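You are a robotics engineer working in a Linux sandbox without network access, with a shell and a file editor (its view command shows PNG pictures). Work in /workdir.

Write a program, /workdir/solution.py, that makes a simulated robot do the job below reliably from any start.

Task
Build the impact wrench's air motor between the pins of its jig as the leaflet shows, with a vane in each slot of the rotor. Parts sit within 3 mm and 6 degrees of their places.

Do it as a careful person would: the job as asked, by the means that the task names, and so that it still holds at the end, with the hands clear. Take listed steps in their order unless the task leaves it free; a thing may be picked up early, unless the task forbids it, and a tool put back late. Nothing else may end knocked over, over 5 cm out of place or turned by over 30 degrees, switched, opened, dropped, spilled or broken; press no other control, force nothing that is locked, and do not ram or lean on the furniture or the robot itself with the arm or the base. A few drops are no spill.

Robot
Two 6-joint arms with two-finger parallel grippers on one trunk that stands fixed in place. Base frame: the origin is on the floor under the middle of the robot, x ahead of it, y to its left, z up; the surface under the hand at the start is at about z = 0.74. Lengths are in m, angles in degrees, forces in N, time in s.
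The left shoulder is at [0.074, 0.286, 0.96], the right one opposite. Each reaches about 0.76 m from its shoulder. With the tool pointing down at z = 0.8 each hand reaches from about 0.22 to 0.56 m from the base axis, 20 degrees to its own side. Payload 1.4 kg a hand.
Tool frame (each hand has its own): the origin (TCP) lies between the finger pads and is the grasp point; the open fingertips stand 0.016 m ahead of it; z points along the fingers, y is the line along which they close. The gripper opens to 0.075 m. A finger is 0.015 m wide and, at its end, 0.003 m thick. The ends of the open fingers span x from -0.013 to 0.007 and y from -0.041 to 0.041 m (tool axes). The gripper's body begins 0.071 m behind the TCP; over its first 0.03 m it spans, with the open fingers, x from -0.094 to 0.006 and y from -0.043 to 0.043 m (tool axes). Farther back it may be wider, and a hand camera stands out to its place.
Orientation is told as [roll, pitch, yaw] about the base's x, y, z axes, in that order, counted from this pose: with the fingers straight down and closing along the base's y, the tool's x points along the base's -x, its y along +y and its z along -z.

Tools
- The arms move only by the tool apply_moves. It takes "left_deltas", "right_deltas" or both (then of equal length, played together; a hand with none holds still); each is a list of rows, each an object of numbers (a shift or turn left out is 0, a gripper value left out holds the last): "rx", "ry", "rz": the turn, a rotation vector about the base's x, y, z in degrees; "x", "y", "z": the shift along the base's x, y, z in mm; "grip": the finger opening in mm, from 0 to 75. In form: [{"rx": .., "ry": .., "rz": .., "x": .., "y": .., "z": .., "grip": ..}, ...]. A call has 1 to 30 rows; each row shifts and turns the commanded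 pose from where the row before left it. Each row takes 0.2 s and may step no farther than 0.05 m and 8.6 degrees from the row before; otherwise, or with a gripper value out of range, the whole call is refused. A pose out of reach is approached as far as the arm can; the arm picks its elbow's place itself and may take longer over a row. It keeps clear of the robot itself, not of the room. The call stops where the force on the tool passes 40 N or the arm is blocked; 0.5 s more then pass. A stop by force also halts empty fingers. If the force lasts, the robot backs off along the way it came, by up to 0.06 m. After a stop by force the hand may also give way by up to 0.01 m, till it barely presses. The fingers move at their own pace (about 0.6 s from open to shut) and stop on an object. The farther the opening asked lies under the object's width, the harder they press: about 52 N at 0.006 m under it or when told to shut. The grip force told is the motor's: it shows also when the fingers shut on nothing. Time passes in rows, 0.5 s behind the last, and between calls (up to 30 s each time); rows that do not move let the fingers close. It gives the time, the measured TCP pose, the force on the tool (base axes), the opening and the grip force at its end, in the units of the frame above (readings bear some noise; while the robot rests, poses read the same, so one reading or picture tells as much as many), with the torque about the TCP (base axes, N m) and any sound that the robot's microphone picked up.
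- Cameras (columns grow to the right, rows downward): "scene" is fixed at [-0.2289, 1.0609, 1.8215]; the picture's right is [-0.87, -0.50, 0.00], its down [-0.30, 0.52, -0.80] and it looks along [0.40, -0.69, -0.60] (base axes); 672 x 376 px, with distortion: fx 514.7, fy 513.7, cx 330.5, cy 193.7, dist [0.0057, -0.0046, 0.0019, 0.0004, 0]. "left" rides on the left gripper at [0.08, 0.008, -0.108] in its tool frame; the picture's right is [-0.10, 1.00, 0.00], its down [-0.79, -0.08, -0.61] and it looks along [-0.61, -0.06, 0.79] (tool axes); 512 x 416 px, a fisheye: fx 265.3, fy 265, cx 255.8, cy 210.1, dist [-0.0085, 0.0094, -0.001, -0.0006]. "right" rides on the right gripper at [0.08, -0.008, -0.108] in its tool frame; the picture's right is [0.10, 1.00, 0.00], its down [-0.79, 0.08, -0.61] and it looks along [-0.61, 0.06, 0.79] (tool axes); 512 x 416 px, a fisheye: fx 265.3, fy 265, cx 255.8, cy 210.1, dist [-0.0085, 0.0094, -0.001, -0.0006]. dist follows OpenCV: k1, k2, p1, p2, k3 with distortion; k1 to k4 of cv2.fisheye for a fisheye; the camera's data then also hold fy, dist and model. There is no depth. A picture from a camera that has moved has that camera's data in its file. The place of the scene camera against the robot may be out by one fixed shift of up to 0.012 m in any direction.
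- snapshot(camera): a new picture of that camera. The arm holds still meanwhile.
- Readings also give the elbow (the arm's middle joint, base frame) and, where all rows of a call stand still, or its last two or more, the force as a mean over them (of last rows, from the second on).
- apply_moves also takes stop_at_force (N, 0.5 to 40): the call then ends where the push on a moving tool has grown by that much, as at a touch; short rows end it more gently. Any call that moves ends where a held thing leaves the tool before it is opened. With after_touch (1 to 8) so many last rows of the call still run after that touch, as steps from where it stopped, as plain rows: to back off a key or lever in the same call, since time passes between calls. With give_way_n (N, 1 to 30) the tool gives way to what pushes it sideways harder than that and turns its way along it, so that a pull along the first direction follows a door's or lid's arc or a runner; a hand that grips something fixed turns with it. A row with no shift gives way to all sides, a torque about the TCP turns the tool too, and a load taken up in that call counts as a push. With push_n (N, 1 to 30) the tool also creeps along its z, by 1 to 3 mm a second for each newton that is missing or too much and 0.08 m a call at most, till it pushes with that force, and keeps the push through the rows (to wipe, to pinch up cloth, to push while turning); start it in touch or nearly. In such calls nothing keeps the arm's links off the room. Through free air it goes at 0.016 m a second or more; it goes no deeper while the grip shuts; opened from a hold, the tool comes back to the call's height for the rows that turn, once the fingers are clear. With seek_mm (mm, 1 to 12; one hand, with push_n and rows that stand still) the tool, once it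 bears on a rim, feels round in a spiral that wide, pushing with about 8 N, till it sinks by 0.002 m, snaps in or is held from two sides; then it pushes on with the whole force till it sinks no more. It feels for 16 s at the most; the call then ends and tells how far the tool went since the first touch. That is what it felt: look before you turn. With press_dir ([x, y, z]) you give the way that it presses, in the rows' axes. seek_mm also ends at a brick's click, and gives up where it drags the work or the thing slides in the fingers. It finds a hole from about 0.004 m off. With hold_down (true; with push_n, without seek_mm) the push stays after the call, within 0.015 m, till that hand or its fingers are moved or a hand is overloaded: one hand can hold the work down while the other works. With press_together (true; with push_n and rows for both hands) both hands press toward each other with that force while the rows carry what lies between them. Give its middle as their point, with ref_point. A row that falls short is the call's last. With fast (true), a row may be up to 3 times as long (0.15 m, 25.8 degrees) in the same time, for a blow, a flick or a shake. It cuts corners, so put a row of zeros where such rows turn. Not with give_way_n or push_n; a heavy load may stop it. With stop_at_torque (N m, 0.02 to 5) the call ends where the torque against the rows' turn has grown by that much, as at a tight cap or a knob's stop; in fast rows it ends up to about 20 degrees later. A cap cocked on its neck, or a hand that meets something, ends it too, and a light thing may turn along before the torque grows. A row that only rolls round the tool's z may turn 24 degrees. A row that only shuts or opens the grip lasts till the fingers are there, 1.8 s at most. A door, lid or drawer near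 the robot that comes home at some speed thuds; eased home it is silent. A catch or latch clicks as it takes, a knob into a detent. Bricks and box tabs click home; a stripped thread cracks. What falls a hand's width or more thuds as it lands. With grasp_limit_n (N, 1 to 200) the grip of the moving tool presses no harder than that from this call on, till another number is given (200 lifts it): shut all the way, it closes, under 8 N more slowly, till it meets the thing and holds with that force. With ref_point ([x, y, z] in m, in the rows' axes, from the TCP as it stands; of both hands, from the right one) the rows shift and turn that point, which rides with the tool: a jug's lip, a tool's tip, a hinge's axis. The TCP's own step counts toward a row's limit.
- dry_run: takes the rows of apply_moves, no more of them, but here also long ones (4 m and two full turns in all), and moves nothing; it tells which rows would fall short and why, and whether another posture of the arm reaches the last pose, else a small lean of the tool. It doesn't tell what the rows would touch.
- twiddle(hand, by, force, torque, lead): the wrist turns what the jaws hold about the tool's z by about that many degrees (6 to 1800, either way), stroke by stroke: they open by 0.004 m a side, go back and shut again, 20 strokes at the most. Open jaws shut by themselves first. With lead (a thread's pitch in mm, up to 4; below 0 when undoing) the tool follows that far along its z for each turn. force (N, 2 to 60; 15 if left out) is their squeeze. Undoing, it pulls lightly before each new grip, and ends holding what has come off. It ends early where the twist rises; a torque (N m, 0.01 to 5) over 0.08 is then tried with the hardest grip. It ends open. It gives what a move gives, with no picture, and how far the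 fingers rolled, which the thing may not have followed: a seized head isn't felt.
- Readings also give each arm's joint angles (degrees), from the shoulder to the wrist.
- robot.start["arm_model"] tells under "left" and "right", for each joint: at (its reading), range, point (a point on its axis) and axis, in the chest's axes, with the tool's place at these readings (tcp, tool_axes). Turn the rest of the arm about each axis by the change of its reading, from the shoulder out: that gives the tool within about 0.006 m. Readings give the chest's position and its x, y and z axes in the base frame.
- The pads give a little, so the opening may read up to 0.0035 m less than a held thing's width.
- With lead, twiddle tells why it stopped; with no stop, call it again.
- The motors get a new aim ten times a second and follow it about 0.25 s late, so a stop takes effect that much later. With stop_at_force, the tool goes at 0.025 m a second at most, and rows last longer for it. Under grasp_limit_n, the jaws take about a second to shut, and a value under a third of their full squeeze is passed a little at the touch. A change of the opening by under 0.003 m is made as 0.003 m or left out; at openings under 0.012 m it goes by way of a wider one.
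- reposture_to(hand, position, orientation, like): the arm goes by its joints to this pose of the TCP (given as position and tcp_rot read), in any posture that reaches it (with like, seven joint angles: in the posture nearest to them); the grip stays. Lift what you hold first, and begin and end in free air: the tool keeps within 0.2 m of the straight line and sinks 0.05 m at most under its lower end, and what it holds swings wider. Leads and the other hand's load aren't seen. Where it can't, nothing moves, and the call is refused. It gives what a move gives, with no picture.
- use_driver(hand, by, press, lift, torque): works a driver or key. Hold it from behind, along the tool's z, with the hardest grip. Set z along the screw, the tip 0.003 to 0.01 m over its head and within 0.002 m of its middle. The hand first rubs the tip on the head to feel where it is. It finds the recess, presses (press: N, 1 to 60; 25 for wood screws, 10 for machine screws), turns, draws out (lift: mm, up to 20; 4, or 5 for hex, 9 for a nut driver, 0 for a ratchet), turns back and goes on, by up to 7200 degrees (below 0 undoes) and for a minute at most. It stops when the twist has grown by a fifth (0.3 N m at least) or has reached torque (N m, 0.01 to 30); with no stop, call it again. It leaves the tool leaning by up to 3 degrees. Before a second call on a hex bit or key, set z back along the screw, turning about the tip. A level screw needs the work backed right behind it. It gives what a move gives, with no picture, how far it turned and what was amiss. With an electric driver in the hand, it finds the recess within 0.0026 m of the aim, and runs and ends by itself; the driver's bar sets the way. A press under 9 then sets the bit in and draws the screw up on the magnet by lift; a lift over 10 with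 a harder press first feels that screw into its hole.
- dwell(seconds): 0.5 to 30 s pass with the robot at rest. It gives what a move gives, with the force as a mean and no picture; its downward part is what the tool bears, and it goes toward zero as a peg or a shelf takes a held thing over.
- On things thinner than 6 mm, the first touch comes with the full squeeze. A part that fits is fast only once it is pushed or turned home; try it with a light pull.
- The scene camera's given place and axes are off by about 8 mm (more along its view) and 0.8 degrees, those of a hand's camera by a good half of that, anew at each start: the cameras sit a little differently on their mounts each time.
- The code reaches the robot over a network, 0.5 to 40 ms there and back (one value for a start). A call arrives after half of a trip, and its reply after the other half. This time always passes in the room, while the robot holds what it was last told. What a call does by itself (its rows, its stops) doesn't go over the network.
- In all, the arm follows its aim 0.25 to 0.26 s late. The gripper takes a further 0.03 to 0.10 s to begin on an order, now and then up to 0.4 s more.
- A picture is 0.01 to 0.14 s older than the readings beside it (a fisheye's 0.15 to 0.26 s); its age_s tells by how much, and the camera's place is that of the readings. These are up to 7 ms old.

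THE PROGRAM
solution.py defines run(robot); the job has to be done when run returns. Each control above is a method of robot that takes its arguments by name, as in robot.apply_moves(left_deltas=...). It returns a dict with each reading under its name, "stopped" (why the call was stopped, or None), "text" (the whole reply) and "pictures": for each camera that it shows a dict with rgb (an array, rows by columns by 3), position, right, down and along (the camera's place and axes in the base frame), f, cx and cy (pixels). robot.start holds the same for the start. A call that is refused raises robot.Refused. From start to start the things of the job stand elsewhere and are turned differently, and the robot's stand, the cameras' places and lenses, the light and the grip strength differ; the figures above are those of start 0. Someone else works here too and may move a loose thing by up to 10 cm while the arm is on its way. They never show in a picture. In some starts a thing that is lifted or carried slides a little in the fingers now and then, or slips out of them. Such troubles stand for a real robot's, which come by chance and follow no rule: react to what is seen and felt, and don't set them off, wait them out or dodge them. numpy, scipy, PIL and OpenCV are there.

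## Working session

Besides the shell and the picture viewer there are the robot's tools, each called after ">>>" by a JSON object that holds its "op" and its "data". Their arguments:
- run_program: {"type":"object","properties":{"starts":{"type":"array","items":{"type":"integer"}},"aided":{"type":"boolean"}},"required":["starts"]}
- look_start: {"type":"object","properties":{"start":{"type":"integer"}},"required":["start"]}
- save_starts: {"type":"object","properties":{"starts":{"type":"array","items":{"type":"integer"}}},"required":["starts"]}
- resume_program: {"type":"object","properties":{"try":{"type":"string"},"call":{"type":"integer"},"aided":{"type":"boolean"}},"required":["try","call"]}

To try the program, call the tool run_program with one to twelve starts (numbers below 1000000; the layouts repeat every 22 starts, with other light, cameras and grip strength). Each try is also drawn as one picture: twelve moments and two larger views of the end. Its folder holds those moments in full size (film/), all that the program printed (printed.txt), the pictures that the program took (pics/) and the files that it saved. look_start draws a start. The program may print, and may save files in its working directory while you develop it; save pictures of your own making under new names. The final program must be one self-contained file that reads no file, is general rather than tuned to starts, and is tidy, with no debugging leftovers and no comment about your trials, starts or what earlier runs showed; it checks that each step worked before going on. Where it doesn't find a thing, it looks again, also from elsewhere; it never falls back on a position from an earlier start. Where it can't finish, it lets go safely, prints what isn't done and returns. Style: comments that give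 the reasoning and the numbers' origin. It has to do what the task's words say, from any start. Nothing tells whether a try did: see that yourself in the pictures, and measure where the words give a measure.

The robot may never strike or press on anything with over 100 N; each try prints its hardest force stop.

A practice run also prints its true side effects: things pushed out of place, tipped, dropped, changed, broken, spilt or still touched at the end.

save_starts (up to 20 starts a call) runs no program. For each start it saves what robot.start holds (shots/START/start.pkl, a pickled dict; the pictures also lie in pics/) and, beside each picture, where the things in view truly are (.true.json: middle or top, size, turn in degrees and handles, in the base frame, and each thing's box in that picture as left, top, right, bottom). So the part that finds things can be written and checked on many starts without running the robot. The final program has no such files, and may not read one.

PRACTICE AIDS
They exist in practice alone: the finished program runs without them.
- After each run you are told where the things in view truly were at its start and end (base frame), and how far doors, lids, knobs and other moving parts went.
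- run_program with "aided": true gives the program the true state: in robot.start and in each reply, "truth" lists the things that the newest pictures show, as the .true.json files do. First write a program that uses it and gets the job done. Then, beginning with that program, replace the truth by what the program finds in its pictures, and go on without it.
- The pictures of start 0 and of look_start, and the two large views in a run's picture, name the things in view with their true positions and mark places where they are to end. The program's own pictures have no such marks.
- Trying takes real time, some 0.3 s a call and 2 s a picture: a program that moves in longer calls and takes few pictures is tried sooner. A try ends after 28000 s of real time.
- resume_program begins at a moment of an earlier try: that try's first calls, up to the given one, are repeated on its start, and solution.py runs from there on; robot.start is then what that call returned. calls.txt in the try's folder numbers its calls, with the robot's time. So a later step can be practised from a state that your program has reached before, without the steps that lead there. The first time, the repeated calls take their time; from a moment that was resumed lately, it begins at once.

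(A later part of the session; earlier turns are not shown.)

```bash
cd /workdir && ls -la . src dev runs | head -100 && wc -l src/*
```

```text
.:
total 128
drwxr-xr-x 10 agent agent  4096 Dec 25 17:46 .
drwxr-xr-x 22 root  root   4096 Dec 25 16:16 ..
drwxr-xr-x  2 agent agent  4096 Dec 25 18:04 __pycache__
-rwxr-xr-x  1 agent agent   198 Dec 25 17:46 build.sh
drwxr-xr-x  2 agent agent  4096 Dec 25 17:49 dev
drwxr-xr-x  2 agent agent  4096 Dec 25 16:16 pics
drwxr-xr-x 39 agent agent  4096 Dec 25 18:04 runs
drwxr-xr-x 42 agent agent  4096 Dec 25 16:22 shots
-rw-r--r--  1 agent agent 79045 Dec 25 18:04 solution.py
drwxr-xr-x  2 agent agent  4096 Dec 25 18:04 src
drwxr-xr-x  3 agent agent  4096 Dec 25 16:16 start0
drwxr-xr-x  2 agent agent  4096 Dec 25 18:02 tmp

dev:
total 72
drwxr-xr-x  2 agent agent 4096 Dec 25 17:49 .
drwxr-xr-x 10 agent agent 4096 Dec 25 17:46 ..
-rw-r--r--  1 agent agent 2745 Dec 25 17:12 common.py
-rw-r--r--  1 agent agent  938 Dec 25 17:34 data.py
-rw-r--r--  1 agent agent 1268 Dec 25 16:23 exp1.py
-rw-r--r--  1 agent agent 1836 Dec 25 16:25 exp2.py
-rw-r--r--  1 agent agent 1905 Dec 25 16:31 exp3.py
-rw-r--r--  1 agent agent  423 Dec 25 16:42 exp4.py
-rw-r--r--  1 agent agent 1372 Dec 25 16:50 exp5.py
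-rw-r--r--  1 agent agent  566 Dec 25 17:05 exp6.py
-rw-r--r--  1 agent agent  368 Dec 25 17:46 exp7.py
-rw-r--r--  1 agent agent 1542 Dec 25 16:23 explib.py
-rw-r--r--  1 agent agent 3931 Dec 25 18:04 hooks.py
-rw-r--r--  1 agent agent 1510 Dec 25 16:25 kin.py
-rw-r--r--  1 agent agent  666 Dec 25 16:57 plot.py
-rw-r--r--  1 agent agent 1867 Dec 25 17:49 show.py
-rw-r--r--  1 agent agent  634 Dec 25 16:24 v.py
-rw-r--r--  1 agent agent  908 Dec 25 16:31 zoom.py

runs:
total 156
drwxr-xr-x 39 agent agent 4096 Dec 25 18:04 .
drwxr-xr-x 10 agent agent 4096 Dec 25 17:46 ..
drwxr-xr-x  3 agent agent 4096 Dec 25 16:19 002_start1
drwxr-xr-x  4 agent agent 4096 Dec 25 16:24 004_start0
drwxr-xr-x  4 agent agent 4096 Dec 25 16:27 005_start0
drwxr-xr-x  4 agent agent 4096 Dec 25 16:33 006_start0
drwxr-xr-x  4 agent agent 4096 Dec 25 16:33 006_start22
drwxr-xr-x  4 agent agent 4096 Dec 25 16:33 006_start44
drwxr-xr-x  4 agent agent 4096 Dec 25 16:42 007_start0
drwxr-xr-x  4 agent agent 4096 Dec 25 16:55 008_start0
drwxr-xr-x  4 agent agent 4096 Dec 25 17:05 009_start22
drwxr-xr-x  4 agent agent 4096 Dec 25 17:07 010_start44
drwxr-xr-x  4 agent agent 4096 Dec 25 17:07 010_start45
drwxr-xr-x  4 agent agent 4096 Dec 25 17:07 010_start46
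drwxr-xr-x  4 agent agent 4096 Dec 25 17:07 010_start47
drwxr-xr-x  4 agent agent 4096 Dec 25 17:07 010_start48
drwxr-xr-x  4 agent agent 4096 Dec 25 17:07 010_start49
drwxr-xr-x  4 agent agent 4096 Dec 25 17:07 010_start50
drwxr-xr-x  4 agent agent 4096 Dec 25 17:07 010_start51
drwxr-xr-x  4 agent agent 4096 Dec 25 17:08 010_start52
drwxr-xr-x  4 agent agent 4096 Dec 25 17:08 010_start53
drwxr-xr-x  4 agent agent 4096 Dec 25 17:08 010_start54
drwxr-xr-x  4 agent agent 4096 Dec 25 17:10 011_start55
drwxr-xr-x  4 agent agent 4096 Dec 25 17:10 011_start56
drwxr-xr-x  4 agent agent 4096 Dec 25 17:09 011_start57
drwxr-xr-x  4 agent agent 4096 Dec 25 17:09 011_start58
drwxr-xr-x  4 agent agent 4096 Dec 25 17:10 011_start59
drwxr-xr-x  4 agent agent 4096 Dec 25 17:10 011_start60
drwxr-xr-x  4 agent agent 4096 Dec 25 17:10 011_start61
drwxr-xr-x  4 agent agent 4096 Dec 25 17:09 011_start62
drwxr-xr-x  4 agent agent 4096 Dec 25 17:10 011_start63
drwxr-xr-x  4 agent agent 4096 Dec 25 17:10 011_start64
drwxr-xr-x  4 agent agent 4096 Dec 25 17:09 011_start65
drwxr-xr-x  4 agent agent 4096 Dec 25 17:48 012_start14
drwxr-xr-x  4 agent agent 4096 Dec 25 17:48 012_start17
drwxr-xr-x  4 agent agent 4096 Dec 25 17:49 012_start18
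drwxr-xr-x  4 agent agent 4096 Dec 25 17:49 012_start7
drwxr-xr-x  4 agent agent 4096 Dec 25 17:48 012_start9
drwxr-xr-x  4 agent agent 4096 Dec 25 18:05 013_start0

src:
total 100
drwxr-xr-x  2 agent agent  4096 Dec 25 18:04 .
drwxr-xr-x 10 agent agent  4096 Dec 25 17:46 ..
-rw-r--r--  1 agent agent  2232 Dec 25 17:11 10_geom.py
-rw-r--r--  1 agent agent  5315 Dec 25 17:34 20_shapes.py
-rw-r--r--  1 agent agent 10546 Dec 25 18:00 25_parts.py
-rw-r--r--  1 agent agent 16290 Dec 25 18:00 30_view.py
-rw-r--r--  1 agent agent  3601 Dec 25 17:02 40_chain.py
-rw-r--r--  1 agent agent  9100 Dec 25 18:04 50_arm.py
-rw-r--r--  1 agent agent  6568 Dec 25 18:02 60_find.py
-rw-r--r--  1 agent agent 11195 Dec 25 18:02 70_bench.py
-rw-r--r--  1 agent agent  8530 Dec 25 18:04 80_moves.py
-rw-r--r--  1 agent agent  1737 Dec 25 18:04 90_job.py
   78 src/10_geom.py
  118 src/20_shapes.py
  223 src/25_parts.py
  297 src/30_view.py
   63 src/40_chain.py
  173 src/50_arm.py
  124 src/60_find.py
  199 src/70_bench.py
  173 src/80_moves.py
   44 src/90_job.py
 1492 total
```

```bash
cd /workdir && cat build.sh && cat src/00* src/10_geom* src/20_shapes* src/25_parts*
```

```text
#!/bin/bash
# build.sh [final | extra files]
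cd /workdir
if [ "$1" = final ]; then cat src/*.py > solution.py; else cat src/*.py "$@" dev/hooks.py > solution.py; fi
python -m py_compile solution.py
from functools import cached_property

import cv2
import numpy as np
from scipy.spatial import ConvexHull
from scipy.spatial.transform import Rotation

# ---------------------------------------------------------------- geometry (mm, degrees)

EX, EY, EZ = np.eye(3)


def unit(v):
    return v / np.maximum(np.linalg.norm(v, axis=-1, keepdims=True), 1e-12)


def turn(vector):
    """Rotation matrix of a rotation vector in degrees."""
    return Rotation.from_rotvec(vector, degrees=True).as_matrix()


def turn_of(matrix):
    return Rotation.from_matrix(matrix).as_rotvec(degrees=True)


def turn_onto(a, b):
    """The smallest rotation that takes direction a to direction b."""
    axis = np.cross(a, b)
    return turn(unit(axis) * np.degrees(np.arctan2(np.linalg.norm(axis), a @ b)))


def heading(v):
    return np.degrees(np.arctan2(v[1], v[0]))


def level(angle):
    """The level unit vector with this heading."""
    return np.array([np.cos(np.radians(angle)), np.sin(np.radians(angle)), 0.0])


def wrap(angle, period=360.0):
    return (angle + period / 2) % period - period / 2


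class Pose:
    """A rigid transform; `pose @ points` maps them from its own frame to its parent's."""

    def __init__(self, p=(0, 0, 0), R=np.eye(3)):
        self.p, self.R = np.array(p, float), np.array(R, float)

    def __matmul__(self, other):
        if isinstance(other, Pose):
            return Pose(self.R @ other.p + self.p, self.R @ other.R)
        return np.asarray(other, float) @ self.R.T + self.p

    def inv(self):
        return Pose(-self.R.T @ self.p, self.R.T)

    def moved(self, shift=(0, 0, 0), by=(0, 0, 0)):
        """Shifted, and turned about its own origin, both along the parent's axes."""
        return Pose(self.p + shift, turn(by) @ self.R)

    def minus(self, other):
        """The shift and the turn that lead from `other` to this pose, as six numbers."""
        return np.r_[self.p - other.p, turn_of(self.R @ other.R.T)]

    @property
    def yaw(self):
        return heading((turn_onto(self.R[:, 2], EZ) @ self.R)[:, 0])

    @property
    def tilt(self):
        return np.degrees(np.arccos(np.clip(self.R[2, 2], -1, 1)))


def upright(p, yaw=0.0):
    return Pose(p, turn(EZ * yaw))


# ---------------------------------------------------------------- shapes: edges to look for, solids that hide them and are in the way

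class Round:
    """A solid cylinder or a tube along z."""

    def __init__(self, radius, z0, z1, centre=(0, 0), bore=0.0, bore_centre=(0, 0)):
        self.radius, self.z0, self.z1, self.bore = radius, z0, z1, bore
        self.centre, self.bore_centre = np.array(centre, float), np.array(bore_centre, float)
        self.points = np.vstack([arc(radius, z, step=7, centre=centre)[:, :3] for z in np.linspace(z0, z1, int((z1 - z0) / 10) + 2)])

    def gap(self, points):
        """About how far points lie outside."""
        sideways = np.linalg.norm(points[..., :2] - self.centre, axis=-1) - self.radius
        return np.maximum(sideways, np.maximum(self.z0 - points[..., 2], points[..., 2] - self.z1))

    def hides(self, points, eye, grow):
        step = eye - points

        def span(radius, centre):
            """The stretch of point + t * step that lies within this radius."""
            o, d = points[:, :2] - centre, step[:, :2]
            a = (d * d).sum(1) + 1e-9
            mid = -(o * d).sum(1) / a
            half = mid ** 2 - ((o * o).sum(1) - radius ** 2) / a
            half = np.where(half > 0, np.sqrt(np.abs(half)), -1.0)
            return mid - half, mid + half

        dz = np.where(np.abs(step[:, 2]) < 1e-6, 1e-6, step[:, 2])
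        ta, tb = (self.z0 - grow - points[:, 2]) / dz, (self.z1 + grow - points[:, 2]) / dz
        t0, t1 = span(self.radius + grow, self.centre)
        t0 = np.maximum(np.maximum(t0, np.minimum(ta, tb)), 0)
        t1 = np.minimum(np.minimum(t1, np.maximum(ta, tb)), 1)
        hit = t0 < t1
        if self.bore:
            b0, b1 = span(self.bore - grow, self.bore_centre)
            hit &= (t0 < b0) | (t1 > b1)
        return hit


class Hull:
    """The convex hull of some corners."""

    def __init__(self, corners):
        hull = ConvexHull(corners)
        self.corners, self.planes = hull.points, np.unique(hull.equations.round(6), axis=0)
        self.sides = {tuple(sorted(pair)) for face in hull.simplices for pair in zip(face, np.roll(face, 1))}

    @property
    def points(self):
        ends = self.corners[np.array(list(self.sides))]
        between = [np.linspace(a, b, min(4, int(np.linalg.norm(b - a) / 25)) + 2)[1:-1] for a, b in ends]
        return np.vstack([self.corners] + between)

    def gap(self, points):
        return (points @ self.planes[:, :3].T + self.planes[:, 3]).max(-1)

    def hides(self, points, eye, grow):
        outside = points @ self.planes[:, :3].T + self.planes[:, 3] - grow
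        rate = (eye - points) @ self.planes[:, :3].T
        t = -outside / np.where(np.abs(rate) < 1e-9, 1e-9, rate)
        return np.where(rate < 0, t, 0).max(1).clip(0) < np.where(rate >= 0, t, 1).min(1).clip(None, 1)


def block(x0, x1, y0, y1, z0, z1):
    return Hull([(x, y, z) for x in (x0, x1) for y in (y0, y1) for z in (z0, z1)])


# An edge is sampled as rows of seven numbers: a point, the edge's direction, and its kind.
# The kind tells what is known of its two sides: seen from the camera, the side to the left
# of the direction is the brighter, the bluer, ... one. (Weights of red, green and blue.)
ANY, BRIGHT, DARK, BLUE, RED, NOT_GREEN = range(6)
KINDS = unit(np.array([(0, 0, 0), (1, 1, 1), (-1, -1, -1), (-0.3, -0.7, 1), (1, -0.8, -0.2), (0.7, -1, 0.3)], np.float32))


def line(a, b, kind=ANY, step=2.0, margin=0.6):
    a, b = np.array(a, float), np.array(b, float)
    length = np.linalg.norm(b - a)
    count = max(2, int(round(length / step)))
    s = np.linspace(margin, length - margin, count)
    return np.c_[a + np.outer(s, (b - a) / length), np.tile(np.r_[(b - a) / length, kind], (count, 1))]


def path(corners, kind=ANY, step=2.0):
    return np.vstack([line(a, b, kind, step) for a, b in zip(corners, corners[1:])])


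def rectangle(x0, x1, y0, y1, z, kind=ANY, step=2.0):
    """Counter-clockwise from above, so that the kind tells of the inside; likewise for arcs."""
    return path([(x0, y0, z), (x1, y0, z), (x1, y1, z), (x0, y1, z), (x0, y0, z)], kind, step)


def arc(radius, z, kind=ANY, first=0.0, last=360.0, step=2.0, centre=(0, 0)):
    count = max(3, int(np.radians(last - first) * radius / step))
    a = np.radians(first + (last - first) * (np.arange(count) + 0.5) / count)
    c, s = np.cos(a), np.sin(a)
    return np.c_[centre[0] + radius * c, centre[1] + radius * s, z + 0 * a, -s, c, 0 * a, kind + 0 * a]


def flanks(radius, z0, z1, eye, kind=ANY, step=2.0, centre=(0, 0)):
    """The two outlines of a cylinder's side as seen from `eye`."""
    to_eye = eye[:2] - centre
    distance = np.linalg.norm(to_eye)
    if distance < 1.2 * radius:
        return np.zeros((0, 7))
    spread = np.degrees(np.arccos(radius / distance))
    left, right = (np.r_[centre, 0] + radius * level(heading(to_eye) + side * spread) for side in (-1, 1))
    return np.vstack([line(left + EZ * z1, left + EZ * z0, kind, step), line(right + EZ * z0, right + EZ * z1, kind, step)])


def placed(edges, pose):
    return np.c_[pose @ edges[:, :3], edges[:, 3:6] @ pose.R.T, edges[:, 6]]


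def spun(edges, angles):
    """Copies of some edges, turned about z."""
    return np.vstack([placed(edges, upright((0, 0, 0), a)) for a in angles])


# ---------------------------------------------------------------- the things, as measured in close-up pictures
# Each stands upright in its own frame, with the origin in the middle of its underside.

def facing(eye, radius, centre=(0, 0)):
    """The headings between which a cylinder's side faces the eye."""
    to_eye = eye[:2] - centre
    spread = np.degrees(np.arccos(min(0.99, radius / max(np.linalg.norm(to_eye), 1e-6))))
    return heading(to_eye) - spread, heading(to_eye) + spread


def off_slots(edges, count, half_width):
    """Without the samples that fall into one of `count` radial slots, the first of which lies along x."""
    angle = wrap(np.degrees(np.arctan2(edges[:, 1], edges[:, 0])), 360 / count)
    return edges[np.hypot(edges[:, 0], edges[:, 1]) * np.abs(np.sin(np.radians(angle))) > half_width + 0.5]


class Shape:
    """`solids` make up a thing's body. `outline` gives the edges that stay put when a round thing
    turns about its axis, `marks` those that go round with it; it looks the same every SYMMETRY degrees."""
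    SYMMETRY = None

    @cached_property
    def points(self):
        return np.vstack([solid.points for solid in self.solids])

    def gap(self, points):
        return np.min([solid.gap(points) for solid in self.solids], axis=0)

    def edges(self, eye):
        return np.vstack([self.outline(eye), self.marks(eye)])


class Only(Shape):
    """A shape with some of its edges."""

    def __init__(self, shape, edges):
        self.solids, self.edges = shape.solids, edges


class Hand(Shape):
    """The gripper in the tool frame, at one opening; `whole` adds what its own camera never sees."""

    def __init__(self, opening, whole=False):
        self.half = opening / 2
        self.solids = [block(-94, 8, -62, 62, -140, -58)]
        for side in (1, -1):
            ends = [(6.5, 16, 2.7), (-6.5, 16, 2.7), (6.5, -10, 7.2), (-26, -10, 7.2)]
            roots = [(6.5, -10, 7.2), (-26, -10, 7.2), (6.5, -50, 23.5), (-58, -37, 18), (6.5, -62, 23.5), (-88, -62, 23.5)]
            for corners in (ends, roots):
                self.solids.append(Hull([(x, side * (self.half + y), z) for x, z, thick in corners for y in (0, thick)]))
        if whole:
            camera = Pose((80, 0, -108), turn(EY * -37.6)) @ block(-16, 16, -26, 26, -30, 5).corners
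            self.solids += [Hull(np.vstack([camera, block(0, 8, -26, 26, -150, -120).corners])), block(-85, -5, -40, 40, -240, -140)]

    def edges(self, eye):
        """The fingers' outlines: their outer edge on the camera's side, the tip, and the far edge of the pad."""
        outer = [(6.5, 22.1, -46), (6.5, 7.2, -10), (6.5, 2.65, 15.8), (6.5, 0.45, 15.8)]
        inner = [(-7.0, 0.45, 15), (-20, 0.45, 0), (-33, 0.45, -20)]
        return np.vstack([path([(x, side * (self.half + y), z) for x, y, z in corners[::side]], DARK)
                          for side in (1, -1) for corners in (outer, inner)])


class Jig(Shape):
    """The blue plate with its seat; the two pins stand on the y axis."""
    HALF_X, HALF_Y, BASE, SEAT_R, SEAT, HOLE_R = 42.0, 50.0, 4.0, 28.8, 13.0, 6.8
    SCREW_X, SCREW_Y, SCREW_Z, SCREW_R = 34.0, 42.0, 7.1, 3.9
    LABEL_0, LABEL_1, LABEL_Y = -40.2, -30.25, 26.3
    PIN_Y, PIN_R, PIN_TOP = 25.5, 1.9, 83.6

    def __init__(self):
        self.solids = [block(-self.HALF_X, self.HALF_X, -self.HALF_Y, self.HALF_Y, 0, self.BASE),
                       Round(self.SEAT_R, 0, self.SEAT, bore=self.HOLE_R)]
        self.solids += [Round(self.PIN_R, 0, self.PIN_TOP, (0, y)) for y in (-self.PIN_Y, self.PIN_Y)]

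    def edges(self, eye):
        rim = rectangle(-self.HALF_X, self.HALF_X, -self.HALF_Y, self.HALF_Y, 0, BLUE, 2.5)
        rim[np.cross(rim[:, 3:6], eye - rim[:, :3])[:, 2] > 0, 2] = self.BASE  # far sides show their upper edge
        out = [rim, rectangle(self.LABEL_0, self.LABEL_1, -self.LABEL_Y, self.LABEL_Y, self.BASE, BRIGHT, 2.5),
               arc(self.SEAT_R, self.SEAT, step=3), arc(self.HOLE_R, self.SEAT, DARK)]
        out += [arc(self.SCREW_R, self.SCREW_Z, BRIGHT, centre=(a * self.SCREW_X, b * self.SCREW_Y))
                for a in (-1, 1) for b in (-1, 1)]
        out += [flanks(self.PIN_R, self.SEAT + 2, self.PIN_TOP - 3, eye, step=2.5, centre=(0, y))
                for y in (-self.PIN_Y, self.PIN_Y)]
        return np.vstack(out)


class Ring(Shape):
    """What the end plates and the cylinder share: a round outside with two notches on the x axis."""
    RADIUS, NOTCH_R, NOTCH_HALF = 27.0, 23.0, 2.5
    SYMMETRY, BORE_AT = 180, (0.0, 0.0)

    def __init__(self):
        self.solids = [Round(self.RADIUS, 0, self.HEIGHT, bore=self.BORE, bore_centre=self.BORE_AT)]

    def outline(self, eye):
        first, last = facing(eye, self.RADIUS)
        rim = [arc(self.RADIUS, self.HEIGHT, self.SHOULDER, first, last), arc(self.RADIUS, 0, self.FOOT, first, last),
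               arc(self.RADIUS, self.HEIGHT, self.BACK, last, first + 360), flanks(self.RADIUS, 0, self.HEIGHT, eye, self.FOOT)]
        return np.vstack([off_slots(np.vstack(rim), 2, self.NOTCH_HALF), self.face()])

    def marks(self, eye):
        r, y, z = self.NOTCH_R, self.NOTCH_HALF, self.HEIGHT
        x = np.sqrt(self.RADIUS ** 2 - y ** 2)
        notch = [path([(x, y, z), (r, y, z), (r, -y, z), (x, -y, z)], self.NOTCH, 0.9),
                 line((x, y, 0), (x, y, z), self.NOTCH), line((x, -y, z), (x, -y, 0), self.NOTCH)]
        return spun(np.vstack(notch), (0, 180))


class BlackPlate(Ring):
    NAME, HEIGHT, BORE = "black end plate", 11.6, 4.9
    BACK, SHOULDER, FOOT, NOTCH = DARK, BRIGHT, DARK, ANY

    def face(self):
        return arc(self.BORE, self.HEIGHT, step=1.5)


class BronzePlate(Ring):
    NAME, HEIGHT, BORE, SEAL_IN, SEAL_OUT = "bronze end plate", 12.0, 5.75, 8.14, 12.13
    BACK, SHOULDER, FOOT, NOTCH = NOT_GREEN, BRIGHT, NOT_GREEN, DARK

    def face(self):
        return np.vstack([arc(self.BORE, self.HEIGHT, DARK), arc(self.SEAL_IN, self.HEIGHT, BRIGHT),
                          arc(self.SEAL_OUT, self.HEIGHT, DARK)])


class Cylinder(Ring):
    """Its bore is off the middle, so that the rotor touches the thick wall."""
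    NAME, HEIGHT, BORE, BORE_AT, SYMMETRY = "cylinder", 40.0, 21.0, (0.0, 3.0), 360
    BACK, SHOULDER, FOOT, NOTCH = ANY, BRIGHT, DARK, DARK

    def face(self):
        return np.zeros((0, 7))

    def marks(self, eye):
        return np.vstack([super().marks(eye), arc(self.BORE, self.HEIGHT - 0.5, DARK, centre=self.BORE_AT),
                          arc(self.BORE, 0, BRIGHT, centre=self.BORE_AT)])


class Rotor(Shape):
    """The origin is under the slotted body; the stub hangs below it, the splined shaft stands on it."""
    NAME, SYMMETRY = "rotor", 60
    RADIUS, HEIGHT, SLOT_R, SLOT_HALF = 18.0, 40.0, 6.4, 1.85
    SHAFT_R, SHAFT_TOP, STUB_R, STUB = 5.0, 60.6, 4.5, 11.0

    def __init__(self):
        self.solids = [Round(self.RADIUS, 0, self.HEIGHT), Round(self.SHAFT_R, 0, self.SHAFT_TOP),
                       Round(self.STUB_R, -self.STUB, 0)]

    def ends(self, eye):
        return np.vstack([flanks(self.SHAFT_R - 0.3, self.HEIGHT, self.SHAFT_TOP, eye), arc(self.SHAFT_R, self.SHAFT_TOP, step=1.5),
                          flanks(self.STUB_R, -self.STUB, 0, eye), arc(self.STUB_R, -self.STUB, step=1.5)])

    def outline(self, eye):
        rim = off_slots(np.vstack([arc(self.RADIUS, self.HEIGHT), arc(self.RADIUS, 0)]), 6, self.SLOT_HALF)
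        return np.vstack([rim, flanks(self.RADIUS, 0, self.HEIGHT, eye), self.ends(eye)])

    def marks(self, eye):
        r, y, z = self.SLOT_R, self.SLOT_HALF, self.HEIGHT
        x = np.sqrt(self.RADIUS ** 2 - y ** 2)
        mouth = lambda height: [(x, y, height), (r, y, height), (r, -y, height), (x, -y, height)]
        # An end face shows its slots unless it is seen at a glancing angle; the lower one lies in the shade.
        up = unit(eye - EZ * z / 2)[2]
        slot = [line((x, y, 0), (x, y, z), ANY), line((x, -y, z), (x, -y, 0), ANY)]
        slot += [path(mouth(z), DARK, 1.2)] if up > 0.25 else [path(mouth(0)[::-1], ANY, 4)] if up < -0.5 else []
        slots = spun(np.vstack(slot), range(0, 360, 60))
        # A slot seen from the side is too narrow to show both of its edges.
        aslant = (unit(slots[:, :2]) * unit(eye[:2] - slots[:, :2])).sum(1) < 0.35
        return slots[~(aslant & (np.abs(slots[:, 5]) > 0.5))]


class Vane(Shape):
    """Wide along x, thin along y."""
    NAME = "vane"
    HALF_X, HALF_Y, HEIGHT = 5.5, 1.5, 40.0

    def __init__(self):
        self.solids = [block(-self.HALF_X, self.HALF_X, -self.HALF_Y, self.HALF_Y, 0, self.HEIGHT)]

    def edges(self, eye):
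        return box_outline((self.HALF_X, self.HALF_Y, self.HEIGHT), eye, RED, 1.2)


def box_outline(size, eye, kind, step):
    """The edges of a box (half length, half width, height) at which a seen face meets an unseen one."""
    half, middle = np.array(size) * [1, 1, 0.5], EZ * size[2] / 2
    seen = lambda normal: normal @ (eye - middle) > np.abs(normal) @ half
    out = []
    for front in np.vstack([np.eye(3), -np.eye(3)]):
        for back in np.vstack([np.eye(3), -np.eye(3)]):
            if front @ back == 0 and seen(front) and not seen(back):
                along = np.cross(front, back)
                out.append(line(middle + (front + back - along) * half, middle + (front + back + along) * half, kind, step))
    return np.vstack(out)


class Rack(Shape):
    """The wooden block: six slots that hold a vane each, wide along x, and a hole for the rotor's stub."""
    NAME = "rack"
    HALF_X, HALF_Y, HEIGHT = 52.0, 82.0, 18.0
    HOLE, SLOT_FLOOR = (0.0, 48.0), 4.0
    SLOTS = [(x, y) for x in (35.0, 0.0, -35.0) for y in (-62.0, -17.0)]

    def __init__(self):
        self.solids = [block(-self.HALF_X, self.HALF_X, -self.HALF_Y, self.HALF_Y, 0, self.HEIGHT)]

    def edges(self, eye):
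        top = rectangle(-self.HALF_X, self.HALF_X, -self.HALF_Y, self.HALF_Y, self.HEIGHT, BRIGHT, 4)
        near = np.cross(top[:, 3:6], eye - top[:, :3])[:, 2] < 0
        return np.vstack([box_outline((self.HALF_X, self.HALF_Y, self.HEIGHT), eye, RED, 4), top[near]])



class Leaflet(Shape):
    """The card behind the jig, which leans back by 27 degrees. Others stand in a row with it, so it is
    taken as a long wall; the origin lies on its front foot."""
    NAME = "leaflet"

    def __init__(self):
        self.solids = [Hull([(x, y, z) for x, z in ((0, 0), (135, 265), (150, 0)) for y in (-450, 650)])]

    def edges(self, eye):
        return line(EY * 170, EY * -110, NOT_GREEN, 3)cat: 'src/00*': No such file or directory
```

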